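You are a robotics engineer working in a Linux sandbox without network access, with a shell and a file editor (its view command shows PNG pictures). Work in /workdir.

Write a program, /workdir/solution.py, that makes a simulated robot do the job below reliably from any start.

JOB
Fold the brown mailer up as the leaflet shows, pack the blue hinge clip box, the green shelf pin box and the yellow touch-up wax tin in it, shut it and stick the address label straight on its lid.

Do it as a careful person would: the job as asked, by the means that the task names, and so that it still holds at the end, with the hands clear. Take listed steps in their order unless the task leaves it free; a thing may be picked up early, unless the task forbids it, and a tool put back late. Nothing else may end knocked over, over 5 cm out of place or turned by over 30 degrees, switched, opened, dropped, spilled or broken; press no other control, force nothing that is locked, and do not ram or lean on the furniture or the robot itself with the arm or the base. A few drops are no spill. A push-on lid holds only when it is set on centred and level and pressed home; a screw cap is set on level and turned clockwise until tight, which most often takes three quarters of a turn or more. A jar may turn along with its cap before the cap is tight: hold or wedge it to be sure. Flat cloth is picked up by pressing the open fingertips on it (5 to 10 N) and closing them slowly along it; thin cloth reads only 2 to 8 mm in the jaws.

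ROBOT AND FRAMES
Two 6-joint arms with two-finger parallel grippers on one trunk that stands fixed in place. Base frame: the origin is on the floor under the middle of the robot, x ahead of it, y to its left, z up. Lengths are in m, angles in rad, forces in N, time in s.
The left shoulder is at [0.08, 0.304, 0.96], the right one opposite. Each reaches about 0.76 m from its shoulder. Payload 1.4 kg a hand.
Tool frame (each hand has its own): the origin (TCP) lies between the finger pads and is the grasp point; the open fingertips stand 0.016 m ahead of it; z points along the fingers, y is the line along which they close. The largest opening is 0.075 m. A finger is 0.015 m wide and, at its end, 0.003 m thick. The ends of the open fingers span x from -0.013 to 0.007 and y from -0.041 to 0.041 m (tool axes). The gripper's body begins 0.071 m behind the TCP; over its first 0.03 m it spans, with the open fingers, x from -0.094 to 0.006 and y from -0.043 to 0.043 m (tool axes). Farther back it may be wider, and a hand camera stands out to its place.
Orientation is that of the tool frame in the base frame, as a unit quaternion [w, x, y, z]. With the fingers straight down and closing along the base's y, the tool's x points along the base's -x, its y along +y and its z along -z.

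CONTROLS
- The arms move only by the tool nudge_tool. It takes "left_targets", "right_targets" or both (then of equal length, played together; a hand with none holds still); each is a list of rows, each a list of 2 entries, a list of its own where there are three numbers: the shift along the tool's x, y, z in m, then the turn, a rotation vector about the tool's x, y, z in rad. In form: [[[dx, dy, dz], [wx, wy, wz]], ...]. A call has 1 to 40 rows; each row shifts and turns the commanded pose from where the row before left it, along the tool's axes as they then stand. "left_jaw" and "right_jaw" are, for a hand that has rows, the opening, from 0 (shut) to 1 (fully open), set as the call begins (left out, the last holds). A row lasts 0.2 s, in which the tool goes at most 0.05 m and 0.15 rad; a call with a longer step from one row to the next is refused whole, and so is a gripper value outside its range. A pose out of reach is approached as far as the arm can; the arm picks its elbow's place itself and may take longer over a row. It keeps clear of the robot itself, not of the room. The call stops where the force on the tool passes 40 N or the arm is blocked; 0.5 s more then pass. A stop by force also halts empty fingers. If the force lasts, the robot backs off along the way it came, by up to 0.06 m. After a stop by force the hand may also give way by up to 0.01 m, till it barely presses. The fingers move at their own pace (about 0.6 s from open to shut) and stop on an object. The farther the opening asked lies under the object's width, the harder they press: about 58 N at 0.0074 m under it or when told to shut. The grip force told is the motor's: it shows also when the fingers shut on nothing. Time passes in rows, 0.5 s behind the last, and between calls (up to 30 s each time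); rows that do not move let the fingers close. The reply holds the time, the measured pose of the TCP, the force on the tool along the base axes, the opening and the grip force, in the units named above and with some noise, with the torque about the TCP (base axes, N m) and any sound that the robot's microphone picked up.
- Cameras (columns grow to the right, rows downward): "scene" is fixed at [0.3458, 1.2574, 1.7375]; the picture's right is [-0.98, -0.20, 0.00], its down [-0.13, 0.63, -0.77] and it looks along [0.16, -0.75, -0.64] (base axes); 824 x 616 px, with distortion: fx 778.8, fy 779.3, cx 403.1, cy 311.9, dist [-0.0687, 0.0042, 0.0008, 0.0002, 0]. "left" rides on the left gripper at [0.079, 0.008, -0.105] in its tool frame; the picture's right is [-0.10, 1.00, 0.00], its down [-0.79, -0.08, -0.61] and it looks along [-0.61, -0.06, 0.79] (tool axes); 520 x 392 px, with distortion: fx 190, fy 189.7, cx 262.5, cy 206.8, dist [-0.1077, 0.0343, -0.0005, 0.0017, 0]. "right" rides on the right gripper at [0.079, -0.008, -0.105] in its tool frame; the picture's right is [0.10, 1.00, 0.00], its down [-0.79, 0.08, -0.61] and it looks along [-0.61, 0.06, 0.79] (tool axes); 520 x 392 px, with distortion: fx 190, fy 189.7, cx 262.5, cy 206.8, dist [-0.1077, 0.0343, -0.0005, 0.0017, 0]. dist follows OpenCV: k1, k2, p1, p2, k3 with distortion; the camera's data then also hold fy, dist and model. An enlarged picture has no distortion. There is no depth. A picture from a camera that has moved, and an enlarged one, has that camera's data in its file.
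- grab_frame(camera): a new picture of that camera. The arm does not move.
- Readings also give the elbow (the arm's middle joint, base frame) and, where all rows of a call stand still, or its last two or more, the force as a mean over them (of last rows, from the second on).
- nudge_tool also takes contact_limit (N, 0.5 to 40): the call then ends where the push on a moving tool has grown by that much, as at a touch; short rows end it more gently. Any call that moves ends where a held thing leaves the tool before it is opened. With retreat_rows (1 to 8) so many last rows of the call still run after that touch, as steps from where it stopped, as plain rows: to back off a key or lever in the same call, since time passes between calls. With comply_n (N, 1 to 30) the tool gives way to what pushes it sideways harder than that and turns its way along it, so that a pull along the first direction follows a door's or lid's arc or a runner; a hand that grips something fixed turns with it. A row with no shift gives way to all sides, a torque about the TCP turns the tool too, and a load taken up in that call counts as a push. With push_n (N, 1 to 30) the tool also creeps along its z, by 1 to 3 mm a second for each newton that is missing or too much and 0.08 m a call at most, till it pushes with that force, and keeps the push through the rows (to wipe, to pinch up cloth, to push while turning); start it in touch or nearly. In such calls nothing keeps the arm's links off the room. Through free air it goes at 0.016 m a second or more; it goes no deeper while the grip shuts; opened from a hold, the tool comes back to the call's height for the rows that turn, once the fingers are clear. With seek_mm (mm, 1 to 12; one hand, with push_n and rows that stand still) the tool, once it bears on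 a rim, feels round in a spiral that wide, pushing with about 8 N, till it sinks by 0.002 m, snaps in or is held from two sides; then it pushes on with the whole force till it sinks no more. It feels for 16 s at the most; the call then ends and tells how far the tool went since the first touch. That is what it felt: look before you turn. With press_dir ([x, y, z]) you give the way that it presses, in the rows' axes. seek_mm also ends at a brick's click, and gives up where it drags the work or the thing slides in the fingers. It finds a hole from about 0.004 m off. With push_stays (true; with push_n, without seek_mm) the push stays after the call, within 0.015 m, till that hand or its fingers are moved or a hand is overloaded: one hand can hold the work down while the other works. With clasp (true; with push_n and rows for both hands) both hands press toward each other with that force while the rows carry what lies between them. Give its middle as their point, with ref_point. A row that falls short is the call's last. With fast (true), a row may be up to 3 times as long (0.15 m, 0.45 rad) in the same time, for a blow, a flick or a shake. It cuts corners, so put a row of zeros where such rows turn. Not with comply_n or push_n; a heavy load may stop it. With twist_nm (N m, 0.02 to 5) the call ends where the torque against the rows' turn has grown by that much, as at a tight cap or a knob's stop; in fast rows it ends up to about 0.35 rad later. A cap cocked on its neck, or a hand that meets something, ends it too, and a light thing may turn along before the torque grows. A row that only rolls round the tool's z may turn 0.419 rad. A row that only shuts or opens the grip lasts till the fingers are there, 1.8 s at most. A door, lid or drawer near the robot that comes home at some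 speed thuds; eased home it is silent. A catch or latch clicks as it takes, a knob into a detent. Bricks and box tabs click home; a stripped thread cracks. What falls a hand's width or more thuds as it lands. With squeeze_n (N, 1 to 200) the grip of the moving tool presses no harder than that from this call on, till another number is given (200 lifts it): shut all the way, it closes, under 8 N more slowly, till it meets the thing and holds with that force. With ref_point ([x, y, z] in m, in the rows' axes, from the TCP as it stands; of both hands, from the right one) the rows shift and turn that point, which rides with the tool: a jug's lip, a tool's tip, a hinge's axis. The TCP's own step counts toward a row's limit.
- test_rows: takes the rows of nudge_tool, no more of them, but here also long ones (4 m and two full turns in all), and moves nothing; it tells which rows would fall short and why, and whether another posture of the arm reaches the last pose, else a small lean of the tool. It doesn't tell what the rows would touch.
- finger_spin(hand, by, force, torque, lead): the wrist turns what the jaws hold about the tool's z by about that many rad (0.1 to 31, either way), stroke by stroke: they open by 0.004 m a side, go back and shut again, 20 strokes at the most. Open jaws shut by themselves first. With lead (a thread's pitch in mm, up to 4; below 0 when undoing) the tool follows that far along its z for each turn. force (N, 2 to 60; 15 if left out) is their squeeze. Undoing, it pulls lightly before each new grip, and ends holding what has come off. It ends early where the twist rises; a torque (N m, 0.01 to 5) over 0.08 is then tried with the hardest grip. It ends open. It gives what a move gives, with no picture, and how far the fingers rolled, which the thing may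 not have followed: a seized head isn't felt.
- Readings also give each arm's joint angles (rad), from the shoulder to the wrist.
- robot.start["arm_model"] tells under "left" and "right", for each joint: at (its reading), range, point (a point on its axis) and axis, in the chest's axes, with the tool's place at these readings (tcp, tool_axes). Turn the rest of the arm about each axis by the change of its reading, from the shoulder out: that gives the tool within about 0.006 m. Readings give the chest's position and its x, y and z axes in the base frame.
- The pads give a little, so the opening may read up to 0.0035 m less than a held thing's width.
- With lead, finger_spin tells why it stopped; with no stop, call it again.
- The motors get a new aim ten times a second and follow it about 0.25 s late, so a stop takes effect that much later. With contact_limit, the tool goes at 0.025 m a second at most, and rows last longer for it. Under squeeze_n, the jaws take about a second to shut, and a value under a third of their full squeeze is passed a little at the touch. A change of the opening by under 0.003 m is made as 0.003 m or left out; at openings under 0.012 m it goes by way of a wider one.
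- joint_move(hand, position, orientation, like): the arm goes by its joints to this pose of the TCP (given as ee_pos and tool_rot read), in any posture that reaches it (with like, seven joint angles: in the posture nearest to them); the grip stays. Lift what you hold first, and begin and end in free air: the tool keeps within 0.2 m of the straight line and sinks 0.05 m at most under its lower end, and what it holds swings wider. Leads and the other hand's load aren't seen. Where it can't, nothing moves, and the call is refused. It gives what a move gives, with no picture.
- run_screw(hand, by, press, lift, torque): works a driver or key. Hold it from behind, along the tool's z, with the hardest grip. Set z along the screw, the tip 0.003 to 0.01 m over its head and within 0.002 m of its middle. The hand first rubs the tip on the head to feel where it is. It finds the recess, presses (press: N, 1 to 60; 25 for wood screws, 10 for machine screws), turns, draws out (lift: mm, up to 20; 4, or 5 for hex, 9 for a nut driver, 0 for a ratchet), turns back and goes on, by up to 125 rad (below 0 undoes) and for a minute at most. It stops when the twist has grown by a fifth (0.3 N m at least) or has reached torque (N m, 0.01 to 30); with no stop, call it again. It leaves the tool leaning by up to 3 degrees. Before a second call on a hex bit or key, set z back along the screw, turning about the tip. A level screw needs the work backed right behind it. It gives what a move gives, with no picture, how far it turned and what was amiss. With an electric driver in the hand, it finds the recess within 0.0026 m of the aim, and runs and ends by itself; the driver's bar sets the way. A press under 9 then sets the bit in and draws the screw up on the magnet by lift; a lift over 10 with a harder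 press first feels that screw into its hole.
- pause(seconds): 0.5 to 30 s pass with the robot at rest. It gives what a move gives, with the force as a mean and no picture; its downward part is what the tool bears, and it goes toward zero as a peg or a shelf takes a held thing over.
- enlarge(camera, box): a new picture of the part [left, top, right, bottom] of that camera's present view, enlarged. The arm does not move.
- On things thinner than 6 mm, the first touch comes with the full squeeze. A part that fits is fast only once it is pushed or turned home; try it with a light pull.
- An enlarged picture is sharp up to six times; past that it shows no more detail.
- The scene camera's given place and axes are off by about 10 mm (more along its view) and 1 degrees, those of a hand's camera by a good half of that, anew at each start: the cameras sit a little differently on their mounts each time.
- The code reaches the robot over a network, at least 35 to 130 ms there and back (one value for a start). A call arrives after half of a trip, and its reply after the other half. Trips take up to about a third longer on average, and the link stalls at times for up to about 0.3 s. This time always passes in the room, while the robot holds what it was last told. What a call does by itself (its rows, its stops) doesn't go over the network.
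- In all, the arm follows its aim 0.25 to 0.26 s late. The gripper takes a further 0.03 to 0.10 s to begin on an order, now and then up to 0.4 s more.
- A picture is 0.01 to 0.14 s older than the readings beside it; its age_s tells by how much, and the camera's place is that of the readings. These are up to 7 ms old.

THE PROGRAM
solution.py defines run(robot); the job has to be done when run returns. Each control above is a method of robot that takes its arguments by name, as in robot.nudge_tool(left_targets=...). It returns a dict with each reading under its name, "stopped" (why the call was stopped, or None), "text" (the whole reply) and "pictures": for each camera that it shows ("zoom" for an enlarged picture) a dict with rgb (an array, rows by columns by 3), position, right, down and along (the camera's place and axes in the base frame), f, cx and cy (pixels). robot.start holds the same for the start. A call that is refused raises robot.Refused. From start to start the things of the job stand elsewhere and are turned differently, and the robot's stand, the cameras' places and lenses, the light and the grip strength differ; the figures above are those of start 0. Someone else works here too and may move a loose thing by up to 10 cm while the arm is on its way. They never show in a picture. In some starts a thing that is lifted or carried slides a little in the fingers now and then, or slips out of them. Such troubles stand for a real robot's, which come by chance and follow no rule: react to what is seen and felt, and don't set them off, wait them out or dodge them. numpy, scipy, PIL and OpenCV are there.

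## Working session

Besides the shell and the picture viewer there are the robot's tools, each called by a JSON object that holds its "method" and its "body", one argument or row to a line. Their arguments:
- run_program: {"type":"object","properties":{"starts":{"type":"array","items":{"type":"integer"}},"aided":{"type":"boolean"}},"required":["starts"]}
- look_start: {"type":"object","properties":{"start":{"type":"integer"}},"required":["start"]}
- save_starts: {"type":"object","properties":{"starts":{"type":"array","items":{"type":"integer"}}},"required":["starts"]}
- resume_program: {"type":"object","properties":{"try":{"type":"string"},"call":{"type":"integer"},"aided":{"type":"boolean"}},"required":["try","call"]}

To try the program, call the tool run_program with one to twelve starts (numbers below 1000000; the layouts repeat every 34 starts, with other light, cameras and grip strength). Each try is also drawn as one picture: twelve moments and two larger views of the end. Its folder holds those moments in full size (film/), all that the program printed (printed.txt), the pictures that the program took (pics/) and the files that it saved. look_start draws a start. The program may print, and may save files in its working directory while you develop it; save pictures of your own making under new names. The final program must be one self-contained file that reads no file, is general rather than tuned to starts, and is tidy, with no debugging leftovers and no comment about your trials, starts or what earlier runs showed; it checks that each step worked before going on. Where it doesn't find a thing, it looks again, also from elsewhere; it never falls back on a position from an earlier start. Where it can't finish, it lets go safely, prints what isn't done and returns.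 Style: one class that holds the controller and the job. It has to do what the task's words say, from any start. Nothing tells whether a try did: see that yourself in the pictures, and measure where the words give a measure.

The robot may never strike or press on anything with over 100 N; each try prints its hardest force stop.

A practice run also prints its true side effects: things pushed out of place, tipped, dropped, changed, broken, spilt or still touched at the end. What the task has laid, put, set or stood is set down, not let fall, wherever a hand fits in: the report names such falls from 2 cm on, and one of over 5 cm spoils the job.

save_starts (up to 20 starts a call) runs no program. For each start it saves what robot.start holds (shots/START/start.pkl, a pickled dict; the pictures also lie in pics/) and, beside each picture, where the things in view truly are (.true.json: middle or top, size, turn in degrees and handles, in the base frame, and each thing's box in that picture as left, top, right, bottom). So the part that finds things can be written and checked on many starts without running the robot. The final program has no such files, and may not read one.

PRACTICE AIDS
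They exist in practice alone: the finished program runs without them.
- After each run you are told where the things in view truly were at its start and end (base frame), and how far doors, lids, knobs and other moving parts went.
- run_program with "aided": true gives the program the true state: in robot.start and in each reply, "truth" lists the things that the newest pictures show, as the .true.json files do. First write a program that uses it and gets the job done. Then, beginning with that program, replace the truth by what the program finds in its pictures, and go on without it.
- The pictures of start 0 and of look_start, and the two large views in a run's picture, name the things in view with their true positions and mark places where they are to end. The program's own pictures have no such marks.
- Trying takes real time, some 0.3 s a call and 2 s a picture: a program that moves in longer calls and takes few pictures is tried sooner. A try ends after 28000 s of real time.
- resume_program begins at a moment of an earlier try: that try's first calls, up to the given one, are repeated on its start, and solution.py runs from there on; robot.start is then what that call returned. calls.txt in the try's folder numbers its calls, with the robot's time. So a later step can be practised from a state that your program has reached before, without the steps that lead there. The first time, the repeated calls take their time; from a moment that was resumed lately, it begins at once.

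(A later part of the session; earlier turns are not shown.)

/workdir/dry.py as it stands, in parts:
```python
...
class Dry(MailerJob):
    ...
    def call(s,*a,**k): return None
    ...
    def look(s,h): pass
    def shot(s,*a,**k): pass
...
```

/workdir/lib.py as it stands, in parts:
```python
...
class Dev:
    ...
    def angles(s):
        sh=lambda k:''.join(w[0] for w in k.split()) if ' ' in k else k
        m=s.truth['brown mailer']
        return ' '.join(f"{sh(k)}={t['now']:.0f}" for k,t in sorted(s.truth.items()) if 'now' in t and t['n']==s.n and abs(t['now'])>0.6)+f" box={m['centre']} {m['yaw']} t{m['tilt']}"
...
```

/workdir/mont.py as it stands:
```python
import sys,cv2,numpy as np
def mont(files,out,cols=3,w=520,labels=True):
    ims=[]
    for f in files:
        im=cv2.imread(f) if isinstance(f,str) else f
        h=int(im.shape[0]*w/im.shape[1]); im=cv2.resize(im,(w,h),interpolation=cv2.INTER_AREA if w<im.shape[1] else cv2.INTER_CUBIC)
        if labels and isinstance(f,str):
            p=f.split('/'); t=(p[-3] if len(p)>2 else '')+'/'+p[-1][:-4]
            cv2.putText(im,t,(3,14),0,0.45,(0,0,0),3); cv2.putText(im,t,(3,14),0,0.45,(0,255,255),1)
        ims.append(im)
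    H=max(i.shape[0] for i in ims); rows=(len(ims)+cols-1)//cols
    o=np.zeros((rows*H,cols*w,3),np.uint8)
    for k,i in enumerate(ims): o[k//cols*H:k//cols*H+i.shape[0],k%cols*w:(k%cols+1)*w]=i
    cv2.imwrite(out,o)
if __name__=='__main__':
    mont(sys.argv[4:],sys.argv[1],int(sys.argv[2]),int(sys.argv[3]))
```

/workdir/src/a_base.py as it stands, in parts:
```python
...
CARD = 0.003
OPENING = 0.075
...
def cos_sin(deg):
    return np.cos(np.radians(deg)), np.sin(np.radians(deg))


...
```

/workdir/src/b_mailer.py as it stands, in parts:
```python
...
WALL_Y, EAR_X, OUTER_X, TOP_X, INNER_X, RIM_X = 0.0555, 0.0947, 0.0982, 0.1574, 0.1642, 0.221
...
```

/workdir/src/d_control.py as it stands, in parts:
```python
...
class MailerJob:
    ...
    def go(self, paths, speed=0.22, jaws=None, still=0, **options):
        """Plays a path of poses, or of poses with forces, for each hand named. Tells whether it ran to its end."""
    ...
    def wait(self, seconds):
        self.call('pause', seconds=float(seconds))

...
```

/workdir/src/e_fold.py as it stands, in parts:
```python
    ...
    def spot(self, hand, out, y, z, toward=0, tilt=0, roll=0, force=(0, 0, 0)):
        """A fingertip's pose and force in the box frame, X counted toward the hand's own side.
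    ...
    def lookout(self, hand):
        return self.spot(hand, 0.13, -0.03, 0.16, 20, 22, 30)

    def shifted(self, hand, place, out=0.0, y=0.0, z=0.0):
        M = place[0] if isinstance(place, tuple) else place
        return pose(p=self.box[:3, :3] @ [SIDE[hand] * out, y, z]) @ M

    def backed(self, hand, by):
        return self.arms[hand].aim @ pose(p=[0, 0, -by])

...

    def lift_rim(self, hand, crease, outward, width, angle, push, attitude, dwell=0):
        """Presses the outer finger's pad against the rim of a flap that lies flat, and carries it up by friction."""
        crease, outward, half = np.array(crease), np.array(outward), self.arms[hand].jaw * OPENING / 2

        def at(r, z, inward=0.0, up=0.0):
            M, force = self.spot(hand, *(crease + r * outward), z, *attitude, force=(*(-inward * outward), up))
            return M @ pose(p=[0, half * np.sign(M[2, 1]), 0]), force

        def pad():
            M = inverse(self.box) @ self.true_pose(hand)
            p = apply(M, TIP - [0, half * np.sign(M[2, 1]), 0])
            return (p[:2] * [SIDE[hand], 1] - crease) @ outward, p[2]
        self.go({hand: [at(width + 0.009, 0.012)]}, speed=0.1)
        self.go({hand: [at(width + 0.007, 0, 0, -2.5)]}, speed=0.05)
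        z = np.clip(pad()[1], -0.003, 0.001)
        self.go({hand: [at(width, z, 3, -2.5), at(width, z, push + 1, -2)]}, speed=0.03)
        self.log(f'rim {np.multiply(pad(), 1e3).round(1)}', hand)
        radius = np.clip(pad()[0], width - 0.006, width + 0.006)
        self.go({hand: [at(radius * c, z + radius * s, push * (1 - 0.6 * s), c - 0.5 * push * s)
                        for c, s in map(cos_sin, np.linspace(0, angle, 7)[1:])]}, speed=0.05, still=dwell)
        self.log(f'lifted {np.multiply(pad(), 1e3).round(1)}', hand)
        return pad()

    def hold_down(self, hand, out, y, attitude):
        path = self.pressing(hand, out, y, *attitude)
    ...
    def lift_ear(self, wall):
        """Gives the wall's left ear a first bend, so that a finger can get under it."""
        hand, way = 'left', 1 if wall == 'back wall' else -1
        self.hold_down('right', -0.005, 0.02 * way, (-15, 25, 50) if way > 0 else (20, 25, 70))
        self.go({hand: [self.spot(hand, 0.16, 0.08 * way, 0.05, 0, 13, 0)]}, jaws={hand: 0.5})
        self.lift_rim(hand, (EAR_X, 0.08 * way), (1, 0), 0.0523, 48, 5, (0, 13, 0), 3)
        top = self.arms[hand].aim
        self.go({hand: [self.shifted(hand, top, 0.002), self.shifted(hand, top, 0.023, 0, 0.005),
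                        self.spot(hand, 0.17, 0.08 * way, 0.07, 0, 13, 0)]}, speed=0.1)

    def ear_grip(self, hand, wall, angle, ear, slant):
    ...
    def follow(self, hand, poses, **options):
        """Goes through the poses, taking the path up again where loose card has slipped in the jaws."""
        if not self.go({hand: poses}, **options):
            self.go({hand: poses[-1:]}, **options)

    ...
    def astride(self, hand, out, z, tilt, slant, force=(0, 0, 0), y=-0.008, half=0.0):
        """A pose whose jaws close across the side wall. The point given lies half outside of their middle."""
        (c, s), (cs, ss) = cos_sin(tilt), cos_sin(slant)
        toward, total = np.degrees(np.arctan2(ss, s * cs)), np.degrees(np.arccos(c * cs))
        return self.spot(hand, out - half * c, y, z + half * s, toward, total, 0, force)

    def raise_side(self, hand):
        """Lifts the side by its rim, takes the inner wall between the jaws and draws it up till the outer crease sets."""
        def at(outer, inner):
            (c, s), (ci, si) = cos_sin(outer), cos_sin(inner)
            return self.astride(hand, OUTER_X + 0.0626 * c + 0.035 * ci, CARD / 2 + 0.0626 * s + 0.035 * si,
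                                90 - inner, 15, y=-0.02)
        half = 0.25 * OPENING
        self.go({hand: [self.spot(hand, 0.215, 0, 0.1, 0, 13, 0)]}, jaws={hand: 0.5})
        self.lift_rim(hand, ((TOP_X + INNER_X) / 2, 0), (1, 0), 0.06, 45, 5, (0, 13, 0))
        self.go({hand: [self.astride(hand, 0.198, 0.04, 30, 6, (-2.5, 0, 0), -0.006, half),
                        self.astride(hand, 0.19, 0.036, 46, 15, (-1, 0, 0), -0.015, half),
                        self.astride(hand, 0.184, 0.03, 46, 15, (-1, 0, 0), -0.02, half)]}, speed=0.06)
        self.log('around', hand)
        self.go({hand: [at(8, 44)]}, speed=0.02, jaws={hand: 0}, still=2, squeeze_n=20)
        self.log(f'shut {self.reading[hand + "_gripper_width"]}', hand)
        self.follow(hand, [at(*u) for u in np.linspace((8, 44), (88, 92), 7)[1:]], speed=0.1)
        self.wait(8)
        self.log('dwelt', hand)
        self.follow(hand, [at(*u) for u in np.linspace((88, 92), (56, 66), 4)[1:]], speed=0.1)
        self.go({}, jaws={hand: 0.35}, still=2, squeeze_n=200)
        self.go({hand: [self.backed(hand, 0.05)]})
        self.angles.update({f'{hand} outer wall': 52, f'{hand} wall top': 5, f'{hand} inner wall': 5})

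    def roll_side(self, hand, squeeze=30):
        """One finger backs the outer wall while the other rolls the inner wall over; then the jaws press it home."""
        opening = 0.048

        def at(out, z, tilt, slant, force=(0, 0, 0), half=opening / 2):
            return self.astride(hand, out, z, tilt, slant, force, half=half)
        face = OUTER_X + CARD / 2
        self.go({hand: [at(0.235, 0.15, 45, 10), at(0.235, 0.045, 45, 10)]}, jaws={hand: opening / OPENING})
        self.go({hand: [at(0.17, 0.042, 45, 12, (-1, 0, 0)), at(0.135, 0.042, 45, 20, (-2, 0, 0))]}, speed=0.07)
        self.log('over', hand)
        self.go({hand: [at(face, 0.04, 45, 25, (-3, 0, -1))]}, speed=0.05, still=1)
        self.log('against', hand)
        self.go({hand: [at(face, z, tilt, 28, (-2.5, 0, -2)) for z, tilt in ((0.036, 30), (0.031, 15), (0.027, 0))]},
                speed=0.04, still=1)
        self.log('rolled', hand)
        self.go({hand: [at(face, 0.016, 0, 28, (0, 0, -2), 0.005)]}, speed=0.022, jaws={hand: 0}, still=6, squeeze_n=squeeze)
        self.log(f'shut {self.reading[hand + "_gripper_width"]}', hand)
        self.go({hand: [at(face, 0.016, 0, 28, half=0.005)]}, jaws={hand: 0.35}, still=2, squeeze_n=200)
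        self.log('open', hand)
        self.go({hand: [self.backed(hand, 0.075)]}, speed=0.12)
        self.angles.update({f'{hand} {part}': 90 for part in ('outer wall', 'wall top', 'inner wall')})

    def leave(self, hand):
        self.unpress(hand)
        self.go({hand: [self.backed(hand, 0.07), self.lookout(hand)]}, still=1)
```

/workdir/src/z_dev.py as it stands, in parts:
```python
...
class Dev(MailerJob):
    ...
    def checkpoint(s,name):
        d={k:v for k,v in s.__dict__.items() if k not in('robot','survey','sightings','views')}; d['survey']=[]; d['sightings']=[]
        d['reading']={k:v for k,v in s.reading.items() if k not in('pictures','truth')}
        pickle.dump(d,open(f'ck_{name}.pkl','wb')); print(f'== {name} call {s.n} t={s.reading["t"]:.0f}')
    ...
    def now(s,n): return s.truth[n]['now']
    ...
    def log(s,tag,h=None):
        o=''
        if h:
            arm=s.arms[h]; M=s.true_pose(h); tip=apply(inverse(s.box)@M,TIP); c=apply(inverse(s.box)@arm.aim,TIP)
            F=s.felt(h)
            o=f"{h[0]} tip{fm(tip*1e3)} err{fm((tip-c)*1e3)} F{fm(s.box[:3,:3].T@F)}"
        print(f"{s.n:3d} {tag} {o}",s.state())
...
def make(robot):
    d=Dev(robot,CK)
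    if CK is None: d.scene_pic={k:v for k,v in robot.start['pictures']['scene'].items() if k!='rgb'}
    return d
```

{"method": "resume_program", "body": {
  "try": "051_start32",
  "call": 193,
  "aided": true
}}

```text
start 32: the program ran to its end; ended at 407 s after 17 calls; force stops 0; side effects: sp box is still touched; picture: runs/053_start32/film.png
truly, at the start (base frame, m): brown mailer middle [0.418, -0.009, 0.741], turned -96.0 degrees; blue hinge clip box middle [0.505, 0.387, 0.749], turned 174.0 degrees; brown mailer inside top [0.422, -0.01, 0.743], turned -96.0 degrees; green shelf pin box middle [0.487, 0.286, 0.748], turned 15.0 degrees; yellow touch-up wax tin middle [0.572, 0.26, 0.748], turned -102.0 degrees; address label middle [0.525, -0.321, 0.815], turned -111.0 degrees; brown mailer left front ear middle [0.347, 0.118, 0.741], turned to -0.0 degrees (shut 90.0, open 0.0); brown mailer left inner wall middle [0.438, 0.183, 0.741], turned to 0.0 degrees (shut 90.0, open 0.0); brown mailer left wall top middle [0.434, 0.151, 0.741], turned to 0.0 degrees (shut 90.0, open 0.0); brown mailer right inner wall middle [0.399, -0.202, 0.741], turned to 0.0 degrees (shut 90.0, open 0.0); brown mailer left outer wall middle [0.431, 0.118, 0.741], turned to -0.0 degrees (shut 90.0, open 0.0); label feeder middle [0.565, -0.336, 0.777], turned -111.0 degrees; brown mailer right wall top middle [0.403, -0.17, 0.741], turned to 0.0 degrees (shut 90.0, open 0.0); brown mailer right front ear middle [0.323, -0.12, 0.741], turned to -0.0 degrees (shut 90.0, open 0.0); brown mailer front wall middle [0.334, -0.001, 0.741], turned to 0.0 degrees (shut 90.0, open 0.0); brown mailer left back ear middle [0.513, 0.101, 0.741], turned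 to 0.0 degrees (shut 90.0, open 0.0)
truly, at the end (base frame, m): brown mailer middle [0.394, -0.001, 0.741], turned -100.0 degrees; blue hinge clip box middle [0.505, 0.387, 0.749], turned 174.0 degrees; brown mailer inside top [0.398, -0.001, 0.743], turned -100.0 degrees; green shelf pin box middle [0.451, 0.274, 0.748], turned -7.0 degrees; yellow touch-up wax tin middle [0.572, 0.26, 0.748], turned -102.0 degrees; address label middle [0.525, -0.32, 0.815], turned -111.0 degrees; brown mailer front wall middle [0.337, 0.01, 0.771], turned to 84.7 degrees (shut 90.0, open 0.0); brown mailer right front ear middle [0.344, -0.089, 0.772], turned to 88.8 degrees (shut 90.0, open 0.0); brown mailer back wall middle [0.453, -0.011, 0.771], turned to 82.5 degrees (shut 90.0, open 0.0); brown mailer right back ear middle [0.412, -0.098, 0.773], turned to 94.9 degrees (shut 90.0, open 0.0); brown mailer right outer wall middle [0.372, -0.127, 0.742], turned to 0.0 degrees (shut 90.0, open 0.0); brown mailer left front ear middle [0.378, 0.1, 0.772], turned to 86.8 degrees (shut 90.0, open 0.0); brown mailer left back ear middle [0.446, 0.088, 0.773], turned to 87.0 degrees (shut 90.0, open 0.0); brown mailer lid middle [0.464, -0.013, 0.853], turned to -1.1 degrees (shut 90.0, open 0.0); brown mailer right wall top middle [0.366, -0.159, 0.742], turned to 0.4 degrees (shut 90.0, open 0.0); brown mailer left outer wall middle [0.417, 0.125, 0.742], turned to 0.6 degrees (shut 90.0, open 0.0)
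truly, parts that move: brown mailer left front ear turns from 90 (shut) to 0 (open) degrees: -0 at the start, -0 to 86.8 on the way, 86.8 at the end; brown mailer left inner wall turns from 90 (shut) to 0 (open) degrees: 0 at the start, -0.2 to 9.4 on the way, -0.2 at the end; brown mailer left wall top turns from 90 (shut) to 0 (open) degrees: 0 at the start, -0.4 to 10 on the way, -0.4 at the end; brown mailer right inner wall turns from 90 (shut) to 0 (open) degrees: 0 at the start, 0 to 0 on the way, 0 at the end; brown mailer left outer wall turns from 90 (shut) to 0 (open) degrees: -0 at the start, -0 to 6.9 on the way, 0.6 at the end; brown mailer right wall top turns from 90 (shut) to 0 (open) degrees: 0 at the start, 0 to 0.4 on the way, 0.4 at the end; brown mailer right front ear turns from 90 (shut) to 0 (open) degrees: -0 at the start, -0 to 88.8 on the way, 88.8 at the end; brown mailer front wall turns from 90 (shut) to 0 (open) degrees: 0 at the start, 0 to 84.7 on the way, 84.7 at the end
195 hold r tip[15 -13 7] err[0 -3 2] F[-1 1 -18] bw=83 fw=85 lbe=87 lfe=87 lw=-7 rbe=95 rfe=89 dbox[-2 0 0]
199 rim [56.2 -0.9] l tip[-199 -3 3] err[4 -3 1] F[5 0 -1] bw=82 fw=85 lbe=87 lfe=87 rbe=95 rfe=89 dbox[-2 0 0]
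200 lifted [50.1 33.8] l tip[-193 -3 37] err[-10 -3 -5] F[5 0 -1] bw=82 fw=85 lbe=87 lfe=87 liw=9 low=7 lwt=10 rbe=95 rfe=89 dbox[-2 0 0]
201 around l tip[-168 -24 43] err[3 -4 -1] F[-0 1 2] bw=82 fw=85 lbe=87 lfe=87 rbe=95 rfe=89 dbox[-2 0 0]
202 shut 0.0099 l tip[-185 -24 34] err[1 -4 -1] F[-0 1 1] bw=82 fw=85 lbe=87 lfe=87 rbe=95 rfe=89 dbox[-2 0 0]
204 dwelt l tip[-100 -23 95] err[-1 -3 -4] F[0 0 -0] bw=82 fw=85 lbe=87 lfe=87 lw=-7 rbe=95 rfe=89 dbox[-2 0 0]
209 raised  bw=82 fw=85 lbe=87 lfe=87 rbe=95 rfe=89 dbox[-2 0 0]
== raise call 210 t=407
```

```bash
cd /workdir && python3 - <<'E'
p='src/e_fold.py'; s=open(p).read()
s=s.replace("def lift_rim(self, hand, crease, outward, width, angle, push, attitude, dwell=0):","def lift_rim(self, hand, crease, outward, width, angle, push, attitude, dwell=0, fade=0.6):")
s=s.replace("push * (1 - 0.6 * s), c - 0.5 * push * s)","push * (1 - fade * s), c - (1 - fade / 1.2) * push * s)")
s=s.replace("""        return pad()

""","""        c, s = cos_sin(angle)
        self.go({hand: [at(radius * c + 0.002, z + radius * s), at(width + 0.006, z + radius * s + 0.005)]}, speed=0.1)
        self.log('left', hand)

""")
s=s.replace("""        top = self.arms[hand].aim
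        self.go({hand: [self.shifted(hand, top, 0.002), self.shifted(hand, top, 0.023, 0, 0.005),
                        self.spot(hand, 0.17, 0.08 * way, 0.07, 0, 13, 0)]}, speed=0.1)
""","""        self.go({hand: [self.spot(hand, 0.17, 0.08 * way, 0.07, 0, 13, 0)]})
""")
a=s.index("    def raise_side"); b=s.index("    def roll_side")
s=s[:a]+'''    def lift_side(self, hand, angle=55, push=7, fade=0.2):
        self.go({hand: [self.spot(hand, 0.215, 0, 0.1, 0, 13, 0)]}, jaws={hand: 0.5})
        self.lift_rim(hand, ((TOP_X + INNER_X) / 2, 0), (1, 0), 0.06, angle, push, (0, 13, 0), 5, fade)
        self.go({hand: [self.spot(hand, 0.225, 0, 0.1, 0, 13, 0)]})

    def raise_side(self, hand):
        """Takes the inner wall between the jaws and draws the side up by it, so that the outer wall's crease sets."""
        def at(outer, inner, off=0.0, up=0.0):
            (c, s), (ci, si) = cos_sin(outer), cos_sin(inner)
            return self.astride(hand, OUTER_X + 0.0626 * c + 0.035 * ci + off, CARD / 2 + 0.0626 * s + 0.035 * si + up,
                                90 - inner, 15, y=-0.02)
        self.go({hand: [at(0, 42, 0.055, 0.07)]}, jaws={hand: 0.4})
        self.go({hand: [at(0, 42, 0.052, -0.008), at(0, 42, 0.02, -0.008), at(4, 42, -0.005, -0.003)]}, speed=0.07)
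        self.log('around', hand)
        self.go({hand: [at(6, 44)]}, jaws={hand: 0}, still=6, squeeze_n=20)
        self.log(f'shut {self.reading[hand + "_gripper_width"]}', hand)
        self.follow(hand, [at(*u) for u in np.linspace((6, 44), (88, 92), 7)[1:]], speed=0.1)
        self.wait(8)
        self.log('dwelt', hand)
        self.follow(hand, [at(*u) for u in np.linspace((88, 92), (56, 66), 4)[1:]], speed=0.1)
        self.go({}, jaws={hand: 0.35}, still=2, squeeze_n=200)
        self.go({hand: [self.backed(hand, 0.05)]})
        self.angles.update({f'{hand} outer wall': 52, f'{hand} wall top': 5, f'{hand} inner wall': 5})

'''+s[b:]
open(p,'w').write(s)
E
cat > e2.py <<'E'
def run(robot):
    d=make(robot); h='left'; S={f'{h} outer wall':(0,100),f'{h} wall top':(0,100),f'{h} inner wall':(0,100)}
    d.hold_down('right', 0.015, -0.01, (60, 29, 0)); d.log('hold','right')
    for k in range(2):
        d.lift_side(h); d.look(h); d.log('lifted')
        if d.now('left inner wall')+d.now('left wall top')>8: break
    else: return
    d.checkpoint('lift')
    d.raise_side(h); d.go({h:[d.spot(h,0.235,-0.02,0.15,10,30,0)]},still=1); d.look(h); d.log('raised'); d.shot(); d.checkpoint('raise')
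    if d.now('left outer wall')<25: return
    d.roll_side(h); d.go({h:[d.lookout(h)]},still=1); d.look(h); d.log('rolled'); d.shot()
E
./mk e2.py 51 ears
```

```text
resume 051_start32 call 193
```

{"method": "resume_program", "body": {
  "try": "051_start32",
  "call": 193,
  "aided": true
}}

```text
start 32: the program ran to its end; ended at 429 s after 31 calls; force stops 0; side effects: sp box is still touched; picture: runs/054_start32/film.png
truly, at the start (base frame, m): brown mailer middle [0.418, -0.009, 0.741], turned -96.0 degrees; blue hinge clip box middle [0.505, 0.387, 0.749], turned 174.0 degrees; brown mailer inside top [0.422, -0.01, 0.743], turned -96.0 degrees; green shelf pin box middle [0.487, 0.286, 0.748], turned 15.0 degrees; yellow touch-up wax tin middle [0.572, 0.26, 0.748], turned -102.0 degrees; address label middle [0.525, -0.321, 0.815], turned -111.0 degrees; brown mailer left front ear middle [0.347, 0.118, 0.741], turned to -0.0 degrees (shut 90.0, open 0.0); brown mailer left inner wall middle [0.438, 0.183, 0.741], turned to 0.0 degrees (shut 90.0, open 0.0); brown mailer left wall top middle [0.434, 0.151, 0.741], turned to 0.0 degrees (shut 90.0, open 0.0); brown mailer right inner wall middle [0.399, -0.202, 0.741], turned to 0.0 degrees (shut 90.0, open 0.0); brown mailer left outer wall middle [0.431, 0.118, 0.741], turned to -0.0 degrees (shut 90.0, open 0.0); label feeder middle [0.565, -0.336, 0.777], turned -111.0 degrees; brown mailer right wall top middle [0.403, -0.17, 0.741], turned to 0.0 degrees (shut 90.0, open 0.0); brown mailer right front ear middle [0.323, -0.12, 0.741], turned to -0.0 degrees (shut 90.0, open 0.0); brown mailer front wall middle [0.334, -0.001, 0.741], turned to 0.0 degrees (shut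 90.0, open 0.0); brown mailer left back ear middle [0.513, 0.101, 0.741], turned to 0.0 degrees (shut 90.0, open 0.0)
truly, at the end (base frame, m): brown mailer middle [0.394, 0.0, 0.741], turned -100.0 degrees; blue hinge clip box middle [0.505, 0.387, 0.749], turned 174.0 degrees; brown mailer inside top [0.398, -0.001, 0.743], turned -100.0 degrees; green shelf pin box middle [0.45, 0.261, 0.748], turned -8.0 degrees; yellow touch-up wax tin middle [0.572, 0.26, 0.748], turned -102.0 degrees; address label middle [0.525, -0.32, 0.815], turned -111.0 degrees; brown mailer front wall middle [0.337, 0.01, 0.771], turned to 83.7 degrees (shut 90.0, open 0.0); brown mailer right front ear middle [0.344, -0.088, 0.772], turned to 88.8 degrees (shut 90.0, open 0.0); brown mailer back wall middle [0.453, -0.011, 0.771], turned to 82.6 degrees (shut 90.0, open 0.0); brown mailer right back ear middle [0.412, -0.098, 0.773], turned to 94.9 degrees (shut 90.0, open 0.0); brown mailer right outer wall middle [0.372, -0.126, 0.742], turned to 0.0 degrees (shut 90.0, open 0.0); brown mailer left inner wall middle [0.414, 0.108, 0.808], turned to 57.6 degrees (shut 90.0, open 0.0); brown mailer left front ear middle [0.377, 0.1, 0.772], turned to 86.9 degrees (shut 90.0, open 0.0); brown mailer left back ear middle [0.446, 0.088, 0.773], turned to 87.1 degrees (shut 90.0, open 0.0); brown mailer left wall top middle [0.418, 0.133, 0.791], turned to 43.1 degrees (shut 90.0, open 0.0); brown mailer left lid wing middle [0.486, 0.094, 0.854], turned to -6.9 degrees (shut 90.0, open 0.0)
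truly, parts that move: brown mailer left front ear turns from 90 (shut) to 0 (open) degrees: -0 at the start, -0 to 112.6 on the way, 86.9 at the end; brown mailer left inner wall turns from 90 (shut) to 0 (open) degrees: 0 at the start, -0.1 to 110.7 on the way, 57.6 at the end; brown mailer left wall top turns from 90 (shut) to 0 (open) degrees: 0 at the start, 0 to 79.4 on the way, 43.1 at the end; brown mailer right inner wall turns from 90 (shut) to 0 (open) degrees: 0 at the start, 0 to 0 on the way, 0 at the end; brown mailer left outer wall turns from 90 (shut) to 0 (open) degrees: -0 at the start, -0 to 91.9 on the way, 51.1 at the end; brown mailer right wall top turns from 90 (shut) to 0 (open) degrees: 0 at the start, 0 to 0.4 on the way, 0.4 at the end; brown mailer right front ear turns from 90 (shut) to 0 (open) degrees: -0 at the start, -0 to 88.8 on the way, 88.8 at the end; brown mailer front wall turns from 90 (shut) to 0 (open) degrees: 0 at the start, 0 to 84.7 on the way, 83.7 at the end
195 hold r tip[15 -13 6] err[-0 -3 2] F[-0 1 -18] bw=83 fw=85 lbe=87 lfe=87 lw=-7 rbe=95 rfe=89 dbox[-2 0 0]
199 rim [57.1 -1. ] l tip[-200 -3 3] err[3 -3 0] F[7 0 -1] bw=82 fw=85 lbe=87 lfe=87 rbe=95 rfe=89 dbox[-2 0 0]
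200 lifted [44.1 38.3] l tip[-186 -3 42] err[-11 -3 -8] F[7 0 -2] bw=82 fw=85 lbe=87 lfe=87 liw=23 lwt=18 rbe=95 rfe=89 dbox[-2 0 0]
201 left l tip[-213 -4 51] err[-4 -4 -4] F[1 1 2] bw=82 fw=85 lbe=87 lfe=87 liw=7 lwt=3 rbe=95 rfe=89 dbox[-2 0 0]
203 lifted  bw=82 fw=85 lbe=87 lfe=87 liw=7 lwt=3 rbe=95 rfe=89 dbox[-2 0 0]
== lift call 203 t=389
205 around l tip[-187 -20 24] err[-5 -0 -3] F[1 1 -0] bw=82 fw=85 lbe=87 lfe=87 liw=11 low=5 lwt=7 rbe=95 rfe=89 dbox[-2 0 0]
206 shut 0.0031 l tip[-186 -24 30] err[-0 -4 -2] F[0 1 0] bw=82 fw=85 lbe=87 lfe=87 liw=23 low=4 lwt=16 rbe=95 rfe=89 dbox[-3 0 0]
208 dwelt l tip[-111 -22 99] err[-12 -2 0] F[2 0 -1] bw=82 fw=85 lbe=87 lfe=87 liw=13 low=72 lwt=10 lw=-7 rbe=95 rfe=89 dbox[-3 0 0]
213 raised  bw=82 fw=85 lbe=87 lfe=87 liw=9 low=39 rbe=95 rfe=89 dbox[-3 0 0]
== raise call 214 t=413
216 over l tip[-115 -12 60] err[3 -4 2] F[2 1 -1] bw=82 fw=85 lbe=89 lfe=89 liw=9 low=88 lwt=6 lw=-7 rbe=95 rfe=89 dbox[-3 0 0]
217 against l tip[-79 -9 61] err[3 -1 4] F[3 1 -2] bw=82 fw=84 lbe=104 lfe=113 liw=20 low=92 lwt=47 lw=-7 rbe=95 rfe=89 dbox[-3 0 0]
218 rolled l tip[-71 -7 28] err[5 1 1] F[2 0 -3] bw=82 fw=84 lbe=94 lfe=91 liw=54 low=90 lwt=79 rbe=95 rfe=89 dbox[-3 0 0]
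219 shut 0.0085 l tip[-93 -6 18] err[2 2 2] F[-0 0 -3] bw=83 fw=84 lbe=90 lfe=90 liw=111 low=90 lwt=69 rbe=95 rfe=89 dbox[-3 0 0]
220 open l tip[-93 -7 16] err[2 1 0] F[-0 -0 1] bw=83 fw=84 lbe=89 lfe=89 liw=100 low=89 lwt=69 rbe=95 rfe=89 dbox[-3 0 0]
223 rolled  bw=83 fw=84 lbe=87 lfe=87 liw=58 lwt=43 lw=-7 rbe=95 rfe=89 dbox[-3 0 0]
```

```bash
cd /workdir && ls runs/054_start32/*.png && python3 mont.py v/a.png 2 640 runs/054_start32/p213_left.png runs/054_start32/p214_scene.png runs/054_start32/p223_left.png runs/054_start32/p224_scene.png
```

```text
runs/054_start32/film.png
runs/054_start32/p203_left.png
runs/054_start32/p213_left.png
runs/054_start32/p214_scene.png
runs/054_start32/p223_left.png
runs/054_start32/p224_scene.png
```

View /workdir/v/a.png

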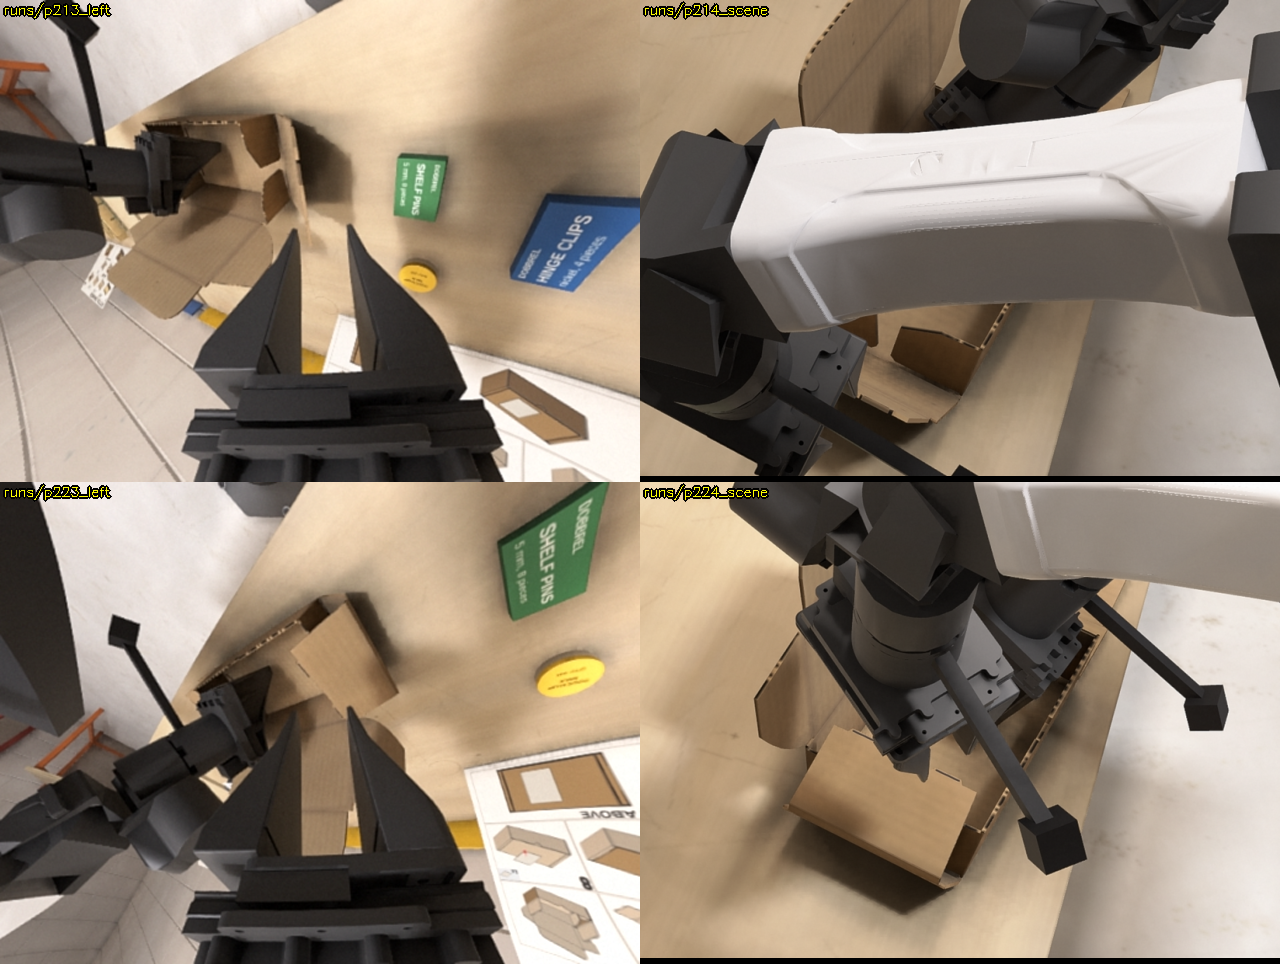

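```bash
cd /workdir && cat > e2.py <<'E'
def run(robot):
    d=make(robot); s=d; hand=h='left'; opening=0.048; face=OUTER_X+CARD/2
    def at(out, z, tilt, slant, force=(0, 0, 0), half=opening / 2):
        return s.astride(hand, out, z, tilt, slant, force, half=half)
    s.go({hand: [at(0.235, 0.15, 45, 10), at(0.235, 0.045, 45, 10)]}, jaws={hand: opening / OPENING})
    s.go({hand: [at(0.17, 0.042, 45, 12, (-1, 0, 0)), at(0.135, 0.042, 45, 20, (-2, 0, 0))]}, speed=0.07)
    s.go({hand: [at(face, 0.04, 45, 25, (-3, 0, -1))]}, speed=0.05, still=1)
    s.go({hand: [at(face, z, tilt, 28, (-2.5, 0, -2)) for z, tilt in ((0.038, 30), (0.036, 15), (0.036, 0))]}, speed=0.04, still=1)
    s.log('rolled', hand); s.checkpoint('rolled')
    for w,z in((0.032,0.036),(0.022,0.034),(0.016,0.028),(0.013,0.02),(0.011,0.012)):
        s.go({hand: [at(face, z, 0, 28, (-1, 0, -3), w/2)]}, speed=0.03, jaws={hand: w/OPENING}, still=1, squeeze_n=8)
        s.log(f'w {s.reading[hand + "_gripper_width"]} g{s.reading[hand + "_grasp_force"]}', hand)
    for F in (8,16,24):
        s.go({hand: [at(face, 0.01, 0, 28, (0, 0, -F), 0.005)]}, speed=0.03, jaws={hand: 0}, still=2, squeeze_n=8)
        s.log(f'F{F} {s.reading[hand + "_gripper_width"]} g{s.reading[hand + "_grasp_force"]}', hand)
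    s.go({hand: [at(face, 0.01, 0, 28, (0, 0, -24), 0.005)]}, speed=0.03, jaws={hand: 0}, still=4, squeeze_n=40)
    s.log(f'sq {s.reading[hand + "_gripper_width"]} g{s.reading[hand + "_grasp_force"]}', hand)
    s.go({hand: [at(face, 0.012, 0, 28, half=0.005)]})
    s.go({}, jaws={hand: 0.35}, still=3, squeeze_n=200)
    s.log('open', hand)
E
./mk e2.py 54 raise
```

```text
resume 054_start32 call 214
```

{"method": "resume_program", "body": {
  "try": "054_start32",
  "call": 214,
  "aided": true
}}

```text
start 32: the program ran to its end; ended at 436 s after 15 calls; force stops 0; side effects: sp box is still touched; sp box left inner is still touched; picture: runs/055_start32/film.png
truly, at the start (base frame, m): brown mailer middle [0.418, -0.009, 0.741], turned -96.0 degrees; blue hinge clip box middle [0.505, 0.387, 0.749], turned 174.0 degrees; brown mailer inside top [0.422, -0.01, 0.743], turned -96.0 degrees; green shelf pin box middle [0.487, 0.286, 0.748], turned 15.0 degrees; yellow touch-up wax tin middle [0.572, 0.26, 0.748], turned -102.0 degrees; address label middle [0.525, -0.321, 0.815], turned -111.0 degrees; brown mailer left front ear middle [0.347, 0.118, 0.741], turned to -0.0 degrees (shut 90.0, open 0.0); brown mailer left inner wall middle [0.438, 0.183, 0.741], turned to 0.0 degrees (shut 90.0, open 0.0); brown mailer left wall top middle [0.434, 0.151, 0.741], turned to 0.0 degrees (shut 90.0, open 0.0); brown mailer right inner wall middle [0.399, -0.202, 0.741], turned to 0.0 degrees (shut 90.0, open 0.0); brown mailer left outer wall middle [0.431, 0.118, 0.741], turned to -0.0 degrees (shut 90.0, open 0.0); label feeder middle [0.565, -0.336, 0.777], turned -111.0 degrees; brown mailer right wall top middle [0.403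, -0.17, 0.741], turned to 0.0 degrees (shut 90.0, open 0.0); brown mailer right front ear middle [0.323, -0.12, 0.741], turned to -0.0 degrees (shut 90.0, open 0.0); brown mailer front wall middle [0.334, -0.001, 0.741], turned to 0.0 degrees (shut 90.0, open 0.0); brown mailer left back ear middle [0.513, 0.101, 0.741], turned to 0.0 degrees (shut 90.0, open 0.0)
truly, at the end (base frame, m): brown mailer middle [0.394, 0.0, 0.741], turned -100.0 degrees; blue hinge clip box middle [0.505, 0.387, 0.749], turned 174.0 degrees; brown mailer inside top [0.398, -0.001, 0.743], turned -100.0 degrees; green shelf pin box middle [0.45, 0.261, 0.748], turned -8.0 degrees; yellow touch-up wax tin middle [0.572, 0.26, 0.748], turned -102.0 degrees; address label middle [0.525, -0.32, 0.815], turned -111.0 degrees; brown mailer left front ear middle [0.377, 0.099, 0.772], turned to 89.5 degrees (shut 90.0, open 0.0); brown mailer left outer wall middle [0.412, 0.097, 0.771], turned to 89.8 degrees (shut 90.0, open 0.0); brown mailer left inner wall middle [0.411, 0.09, 0.774], turned to 109.4 degrees (shut 90.0, open 0.0); brown mailer left wall top middle [0.411, 0.093, 0.802], turned to 69.4 degrees (shut 90.0, open 0.0); brown mailer front wall middle [0.337, 0.01, 0.771], turned to 83.7 degrees (shut 90.0, open 0.0); brown mailer left back ear middle [0.445, 0.087, 0.772], turned to 89.5 degrees (shut 90.0, open 0.0); brown mailer right front ear middle [0.344, -0.088, 0.772], turned to 88.8 degrees (shut 90.0, open 0.0); brown mailer back wall middle [0.453, -0.011, 0.771], turned to 82.9 degrees (shut 90.0, open 0.0); brown mailer right back ear middle [0.412, -0.098, 0.772], turned to 94.9 degrees (shut 90.0, open 0.0); brown mailer right outer wall middle [0.372, -0.126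, 0.741], turned to -0.0 degrees (shut 90.0, open 0.0)
truly, parts that move: brown mailer left front ear turns from 90 (shut) to 0 (open) degrees: -0 at the start, -0 to 112.8 on the way, 89.5 at the end; brown mailer left inner wall turns from 90 (shut) to 0 (open) degrees: 0 at the start, -0.1 to 110.1 on the way, 109.4 at the end; brown mailer left wall top turns from 90 (shut) to 0 (open) degrees: 0 at the start, 0 to 81.8 on the way, 69.4 at the end; brown mailer right inner wall turns from 90 (shut) to 0 (open) degrees: 0 at the start, 0 to 0 on the way, 0 at the end; brown mailer left outer wall turns from 90 (shut) to 0 (open) degrees: -0 at the start, -0 to 92 on the way, 89.8 at the end; brown mailer right wall top turns from 90 (shut) to 0 (open) degrees: 0 at the start, 0 to 0.4 on the way, 0.4 at the end; brown mailer right front ear turns from 90 (shut) to 0 (open) degrees: -0 at the start, -0 to 88.8 on the way, 88.8 at the end; brown mailer front wall turns from 90 (shut) to 0 (open) degrees: 0 at the start, 0 to 84.7 on the way, 83.7 at the end
218 rolled l tip[-71 -8 38] err[5 0 2] F[2 0 -3] bw=82 fw=84 lbe=96 lfe=99 liw=50 low=91 lwt=75 rbe=95 rfe=89 dbox[-3 0 0]
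== rolled call 218 t=420
219 w 0.0346 g1.2 l tip[-80 -8 34] err[4 0 -2] F[0 -0 -2] bw=82 fw=84 lbe=94 lfe=91 liw=60 low=90 lwt=81 rbe=95 rfe=89 dbox[-3 0 0]
220 w 0.0218 g2.2 l tip[-86 -8 33] err[3 -0 -1] F[1 -0 -2] bw=83 fw=84 lbe=93 lfe=91 liw=77 low=90 lwt=82 rbe=95 rfe=89 dbox[-3 0 0]
221 w 0.0171 g8.8 l tip[-88 -8 32] err[4 -0 4] F[1 2 -7] bw=83 fw=84 lbe=93 lfe=91 liw=85 low=90 lwt=80 rbe=95 rfe=89 dbox[-3 0 0]
222 w 0.0172 g9.2 l tip[-88 -7 31] err[5 1 11] F[1 3 -10] bw=83 fw=84 lbe=93 lfe=91 liw=85 low=90 lwt=80 rbe=95 rfe=89 dbox[-3 0 0]
223 w 0.0178 g9.0 l tip[-88 -6 26] err[6 2 14] F[1 4 -12] bw=83 fw=84 lbe=92 lfe=90 liw=88 low=90 lwt=79 rbe=95 rfe=89 dbox[-3 0 0]
224 F8 0.0174 g5.5 l tip[-88 -4 14] err[6 4 4] F[-1 -0 -8] bw=83 fw=84 lbe=89 lfe=89 liw=96 low=89 lwt=75 rbe=95 rfe=89 dbox[-3 0 0]
225 F16 0.0168 g5.1 l tip[-88 -8 6] err[7 0 -4] F[-2 -2 -11] bw=83 fw=84 lbe=89 lfe=89 liw=100 low=89 lwt=73 rbe=95 rfe=89 dbox[-3 0 0]
226 F24 0.0167 g4.9 l tip[-87 -9 5] err[7 -1 -5] F[-2 -3 -18] bw=83 fw=84 lbe=89 lfe=89 liw=100 low=89 lwt=73 rbe=95 rfe=89 dbox[-3 0 0]
227 sq 0.0094 g32.3 l tip[-91 -8 5] err[4 -0 -5] F[-2 -3 -18] bw=83 fw=84 lbe=90 lfe=90 liw=110 low=90 lwt=70 rbe=95 rfe=89 dbox[-3 0 0]
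229 open l tip[-97 -14 9] err[-2 -6 -3] F[-0 -0 2] bw=83 fw=84 lbe=90 lfe=90 liw=109 low=90 lwt=69 rbe=95 rfe=89 dbox[-3 0 0]
```

```bash
cd /workdir && cat > e2.py <<'E'
def run(robot):
    d=make(robot); s=d; hand=h='left'; opening=0.048; face=OUTER_X+CARD/2
    def at(out, z, tilt, slant, force=(0, 0, 0), half=opening / 2):
        return s.astride(hand, out, z, tilt, slant, force, half=half)
    s.go({hand: [at(face, 0.012, 0, 28, (0, 0, -3), 0.012)]}, speed=0.05, jaws={hand: 0.4})
    s.go({hand: [at(face, 0.01, 0, 28, (0, 0, -2), 0.005)]}, speed=0.02, jaws={hand: 0}, still=6, squeeze_n=200)
    s.log(f'sq {s.reading[hand + "_gripper_width"]} g{s.reading[hand + "_grasp_force"]}', hand)
    s.go({}, jaws={hand: 0.4}, still=3)
    s.log('open', hand)
    s.go({hand: [s.backed(hand, 0.075)]}, speed=0.12); s.log('out',hand)
    s.go({hand: [s.spot(hand,0.095,0,0.075,60,10,0)]}, jaws={hand:0}); s.look('right'); s.log('above',hand)
    s.checkpoint('above')
    for F in (0,6,12,17):
        s.go({hand: [s.spot(hand,0.094,0,0.063,60,10,0,(0,0,-F))]}, speed=0.03, still=2); s.log(f'F{F}',hand)
    s.go({hand: [s.spot(hand,0.095,0,0.08,60,10,0),s.lookout(hand)]},still=1); s.log('off',hand)
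    s.leave('right'); s.go({'left':[s.spot('left',0.3,0,0.2,0,10,0)],'right':[s.spot('right',0.0,0.0,0.06,0,35,80)]},jaws={'right':1},still=1); s.look('right'); s.log('end')
    s.call('enlarge',camera='right',box=[130,30,390,226]); s.shot()
E
./mk e2.py 55 rolled
```

```text
resume 055_start32 call 218
```

{"method": "resume_program", "body": {
  "try": "055_start32",
  "call": 218,
  "aided": true
}}

```text
start 32: the program ran to its end; ended at 444 s after 18 calls; force stops 0; side effects: none; picture: runs/056_start32/film.png
truly, at the start (base frame, m): brown mailer middle [0.418, -0.009, 0.741], turned -96.0 degrees; blue hinge clip box middle [0.505, 0.387, 0.749], turned 174.0 degrees; brown mailer inside top [0.422, -0.01, 0.743], turned -96.0 degrees; green shelf pin box middle [0.487, 0.286, 0.748], turned 15.0 degrees; yellow touch-up wax tin middle [0.572, 0.26, 0.748], turned -102.0 degrees; address label middle [0.525, -0.321, 0.815], turned -111.0 degrees; brown mailer left front ear middle [0.347, 0.118, 0.741], turned to -0.0 degrees (shut 90.0, open 0.0); brown mailer left inner wall middle [0.438, 0.183, 0.741], turned to 0.0 degrees (shut 90.0, open 0.0); brown mailer left wall top middle [0.434, 0.151, 0.741], turned to 0.0 degrees (shut 90.0, open 0.0); brown mailer right inner wall middle [0.399, -0.202, 0.741], turned to 0.0 degrees (shut 90.0, open 0.0); brown mailer left outer wall middle [0.431, 0.118, 0.741], turned to -0.0 degrees (shut 90.0, open 0.0); label feeder middle [0.565, -0.336, 0.777], turned -111.0 degrees; brown mailer right wall top middle [0.403, -0.17, 0.741], turned to 0.0 degrees (shut 90.0, open 0.0); brown mailer right front ear middle [0.323, -0.12, 0.741], turned to -0.0 degrees (shut 90.0, open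 0.0); brown mailer front wall middle [0.334, -0.001, 0.741], turned to 0.0 degrees (shut 90.0, open 0.0); brown mailer left back ear middle [0.513, 0.101, 0.741], turned to 0.0 degrees (shut 90.0, open 0.0)
truly, at the end (base frame, m): brown mailer middle [0.394, -0.001, 0.741], turned -100.0 degrees; blue hinge clip box middle [0.505, 0.387, 0.749], turned 174.0 degrees; brown mailer inside top [0.398, -0.002, 0.743], turned -100.0 degrees; green shelf pin box middle [0.45, 0.261, 0.748], turned -8.0 degrees; yellow touch-up wax tin middle [0.572, 0.26, 0.748], turned -102.0 degrees; address label middle [0.525, -0.32, 0.815], turned -111.0 degrees; brown mailer front wall middle [0.337, 0.009, 0.771], turned to 83.9 degrees (shut 90.0, open 0.0); brown mailer back wall middle [0.453, -0.012, 0.771], turned to 81.4 degrees (shut 90.0, open 0.0); brown mailer lid middle [0.467, -0.014, 0.853], turned to -1.6 degrees (shut 90.0, open 0.0); brown mailer right back ear middle [0.413, -0.099, 0.773], turned to 94.8 degrees (shut 90.0, open 0.0); brown mailer right front ear middle [0.344, -0.089, 0.772], turned to 88.7 degrees (shut 90.0, open 0.0); brown mailer left front ear middle [0.378, 0.1, 0.772], turned to 86.9 degrees (shut 90.0, open 0.0); brown mailer left back ear middle [0.446, 0.087, 0.773], turned to 87.1 degrees (shut 90.0, open 0.0); brown mailer left inner wall middle [0.414, 0.11, 0.807], turned to 60.1 degrees (shut 90.0, open 0.0); brown mailer right lid wing middle [0.448, -0.121, 0.854], turned to 0.3 degrees (shut 90.0, open 0.0); brown mailer right outer wall middle [0.372, -0.127, 0.742], turned to 0.1 degrees (shut 90.0, open 0.0)
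truly, parts that move: brown mailer left front ear turns from 90 (shut) to 0 (open) degrees: -0 at the start, -0 to 112.8 on the way, 86.9 at the end; brown mailer left inner wall turns from 90 (shut) to 0 (open) degrees: 0 at the start, 0 to 111.4 on the way, 60.1 at the end; brown mailer left wall top turns from 90 (shut) to 0 (open) degrees: 0 at the start, 0 to 78.9 on the way, 40.6 at the end; brown mailer right inner wall turns from 90 (shut) to 0 (open) degrees: 0 at the start, 0 to 0 on the way, 0 at the end; brown mailer left outer wall turns from 90 (shut) to 0 (open) degrees: -0 at the start, -0 to 92 on the way, 47.9 at the end; brown mailer right wall top turns from 90 (shut) to 0 (open) degrees: 0 at the start, 0 to 0 on the way, 0 at the end; brown mailer right front ear turns from 90 (shut) to 0 (open) degrees: -0 at the start, -0 to 88.8 on the way, 88.7 at the end; brown mailer front wall turns from 90 (shut) to 0 (open) degrees: 0 at the start, 0 to 84.7 on the way, 83.9 at the end
220 sq 0.0084 g55.7 l tip[-92 -15 6] err[3 -7 -4] F[-0 1 -4] bw=82 fw=84 lbe=90 lfe=90 liw=111 low=90 lwt=69 rbe=95 rfe=89 dbox[-2 0 0]
221 open l tip[-95 -14 6] err[-1 -6 -4] F[0 1 -2] bw=82 fw=84 lbe=89 lfe=89 liw=105 low=89 lwt=68 rbe=95 rfe=89 dbox[-2 0 0]
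222 out l tip[-98 -44 75] err[-3 -0 -1] F[0 0 0] bw=82 fw=84 lbe=87 lfe=87 liw=64 low=56 lwt=42 rbe=95 rfe=89 dbox[-2 0 0]
224 above l tip[-96 -4 72] err[-1 -4 -3] F[0 0 -0] bw=82 fw=84 lbe=87 lfe=87 liw=63 low=50 lwt=42 lw=-7 rbe=95 rfe=89 dbox[-2 0 0]
== above call 224 t=428
225 F0 l tip[-94 -3 63] err[0 -3 -0] F[0 0 -1] bw=81 fw=84 lbe=87 lfe=87 liw=72 low=48 lwt=47 lw=-7 rbe=95 rfe=89 dbox[-2 0 0]
226 F6 l tip[-93 -2 63] err[1 -2 -0] F[-0 0 -7] bw=82 fw=84 lbe=87 lfe=87 liw=72 low=48 lwt=47 lw=-7 rbe=95 rfe=89 dbox[-2 0 0]
227 F12 l tip[-93 -1 63] err[1 -1 0] F[-0 -0 -12] bw=82 fw=84 lbe=88 lfe=87 liw=72 low=48 lwt=47 lw=-7 rbe=95 rfe=89 dbox[-2 0 0]
228 F17 l tip[-93 -1 63] err[1 -1 0] F[-1 -0 -17] bw=82 fw=84 lbe=88 lfe=87 liw=72 low=48 lwt=47 lw=-7 rbe=95 rfe=89 dbox[-2 0 0]
229 off l tip[-130 -33 158] err[0 -3 -2] F[-0 0 1] bw=82 fw=84 lbe=87 lfe=87 liw=60 lwt=41 lw=-7 rbe=95 rfe=89 dbox[-2 0 0]
234 end  bw=81 fw=84 lbe=87 lfe=87 liw=60 lid=-2 rbe=95 rfe=89 dbox[-2 0 0]
```

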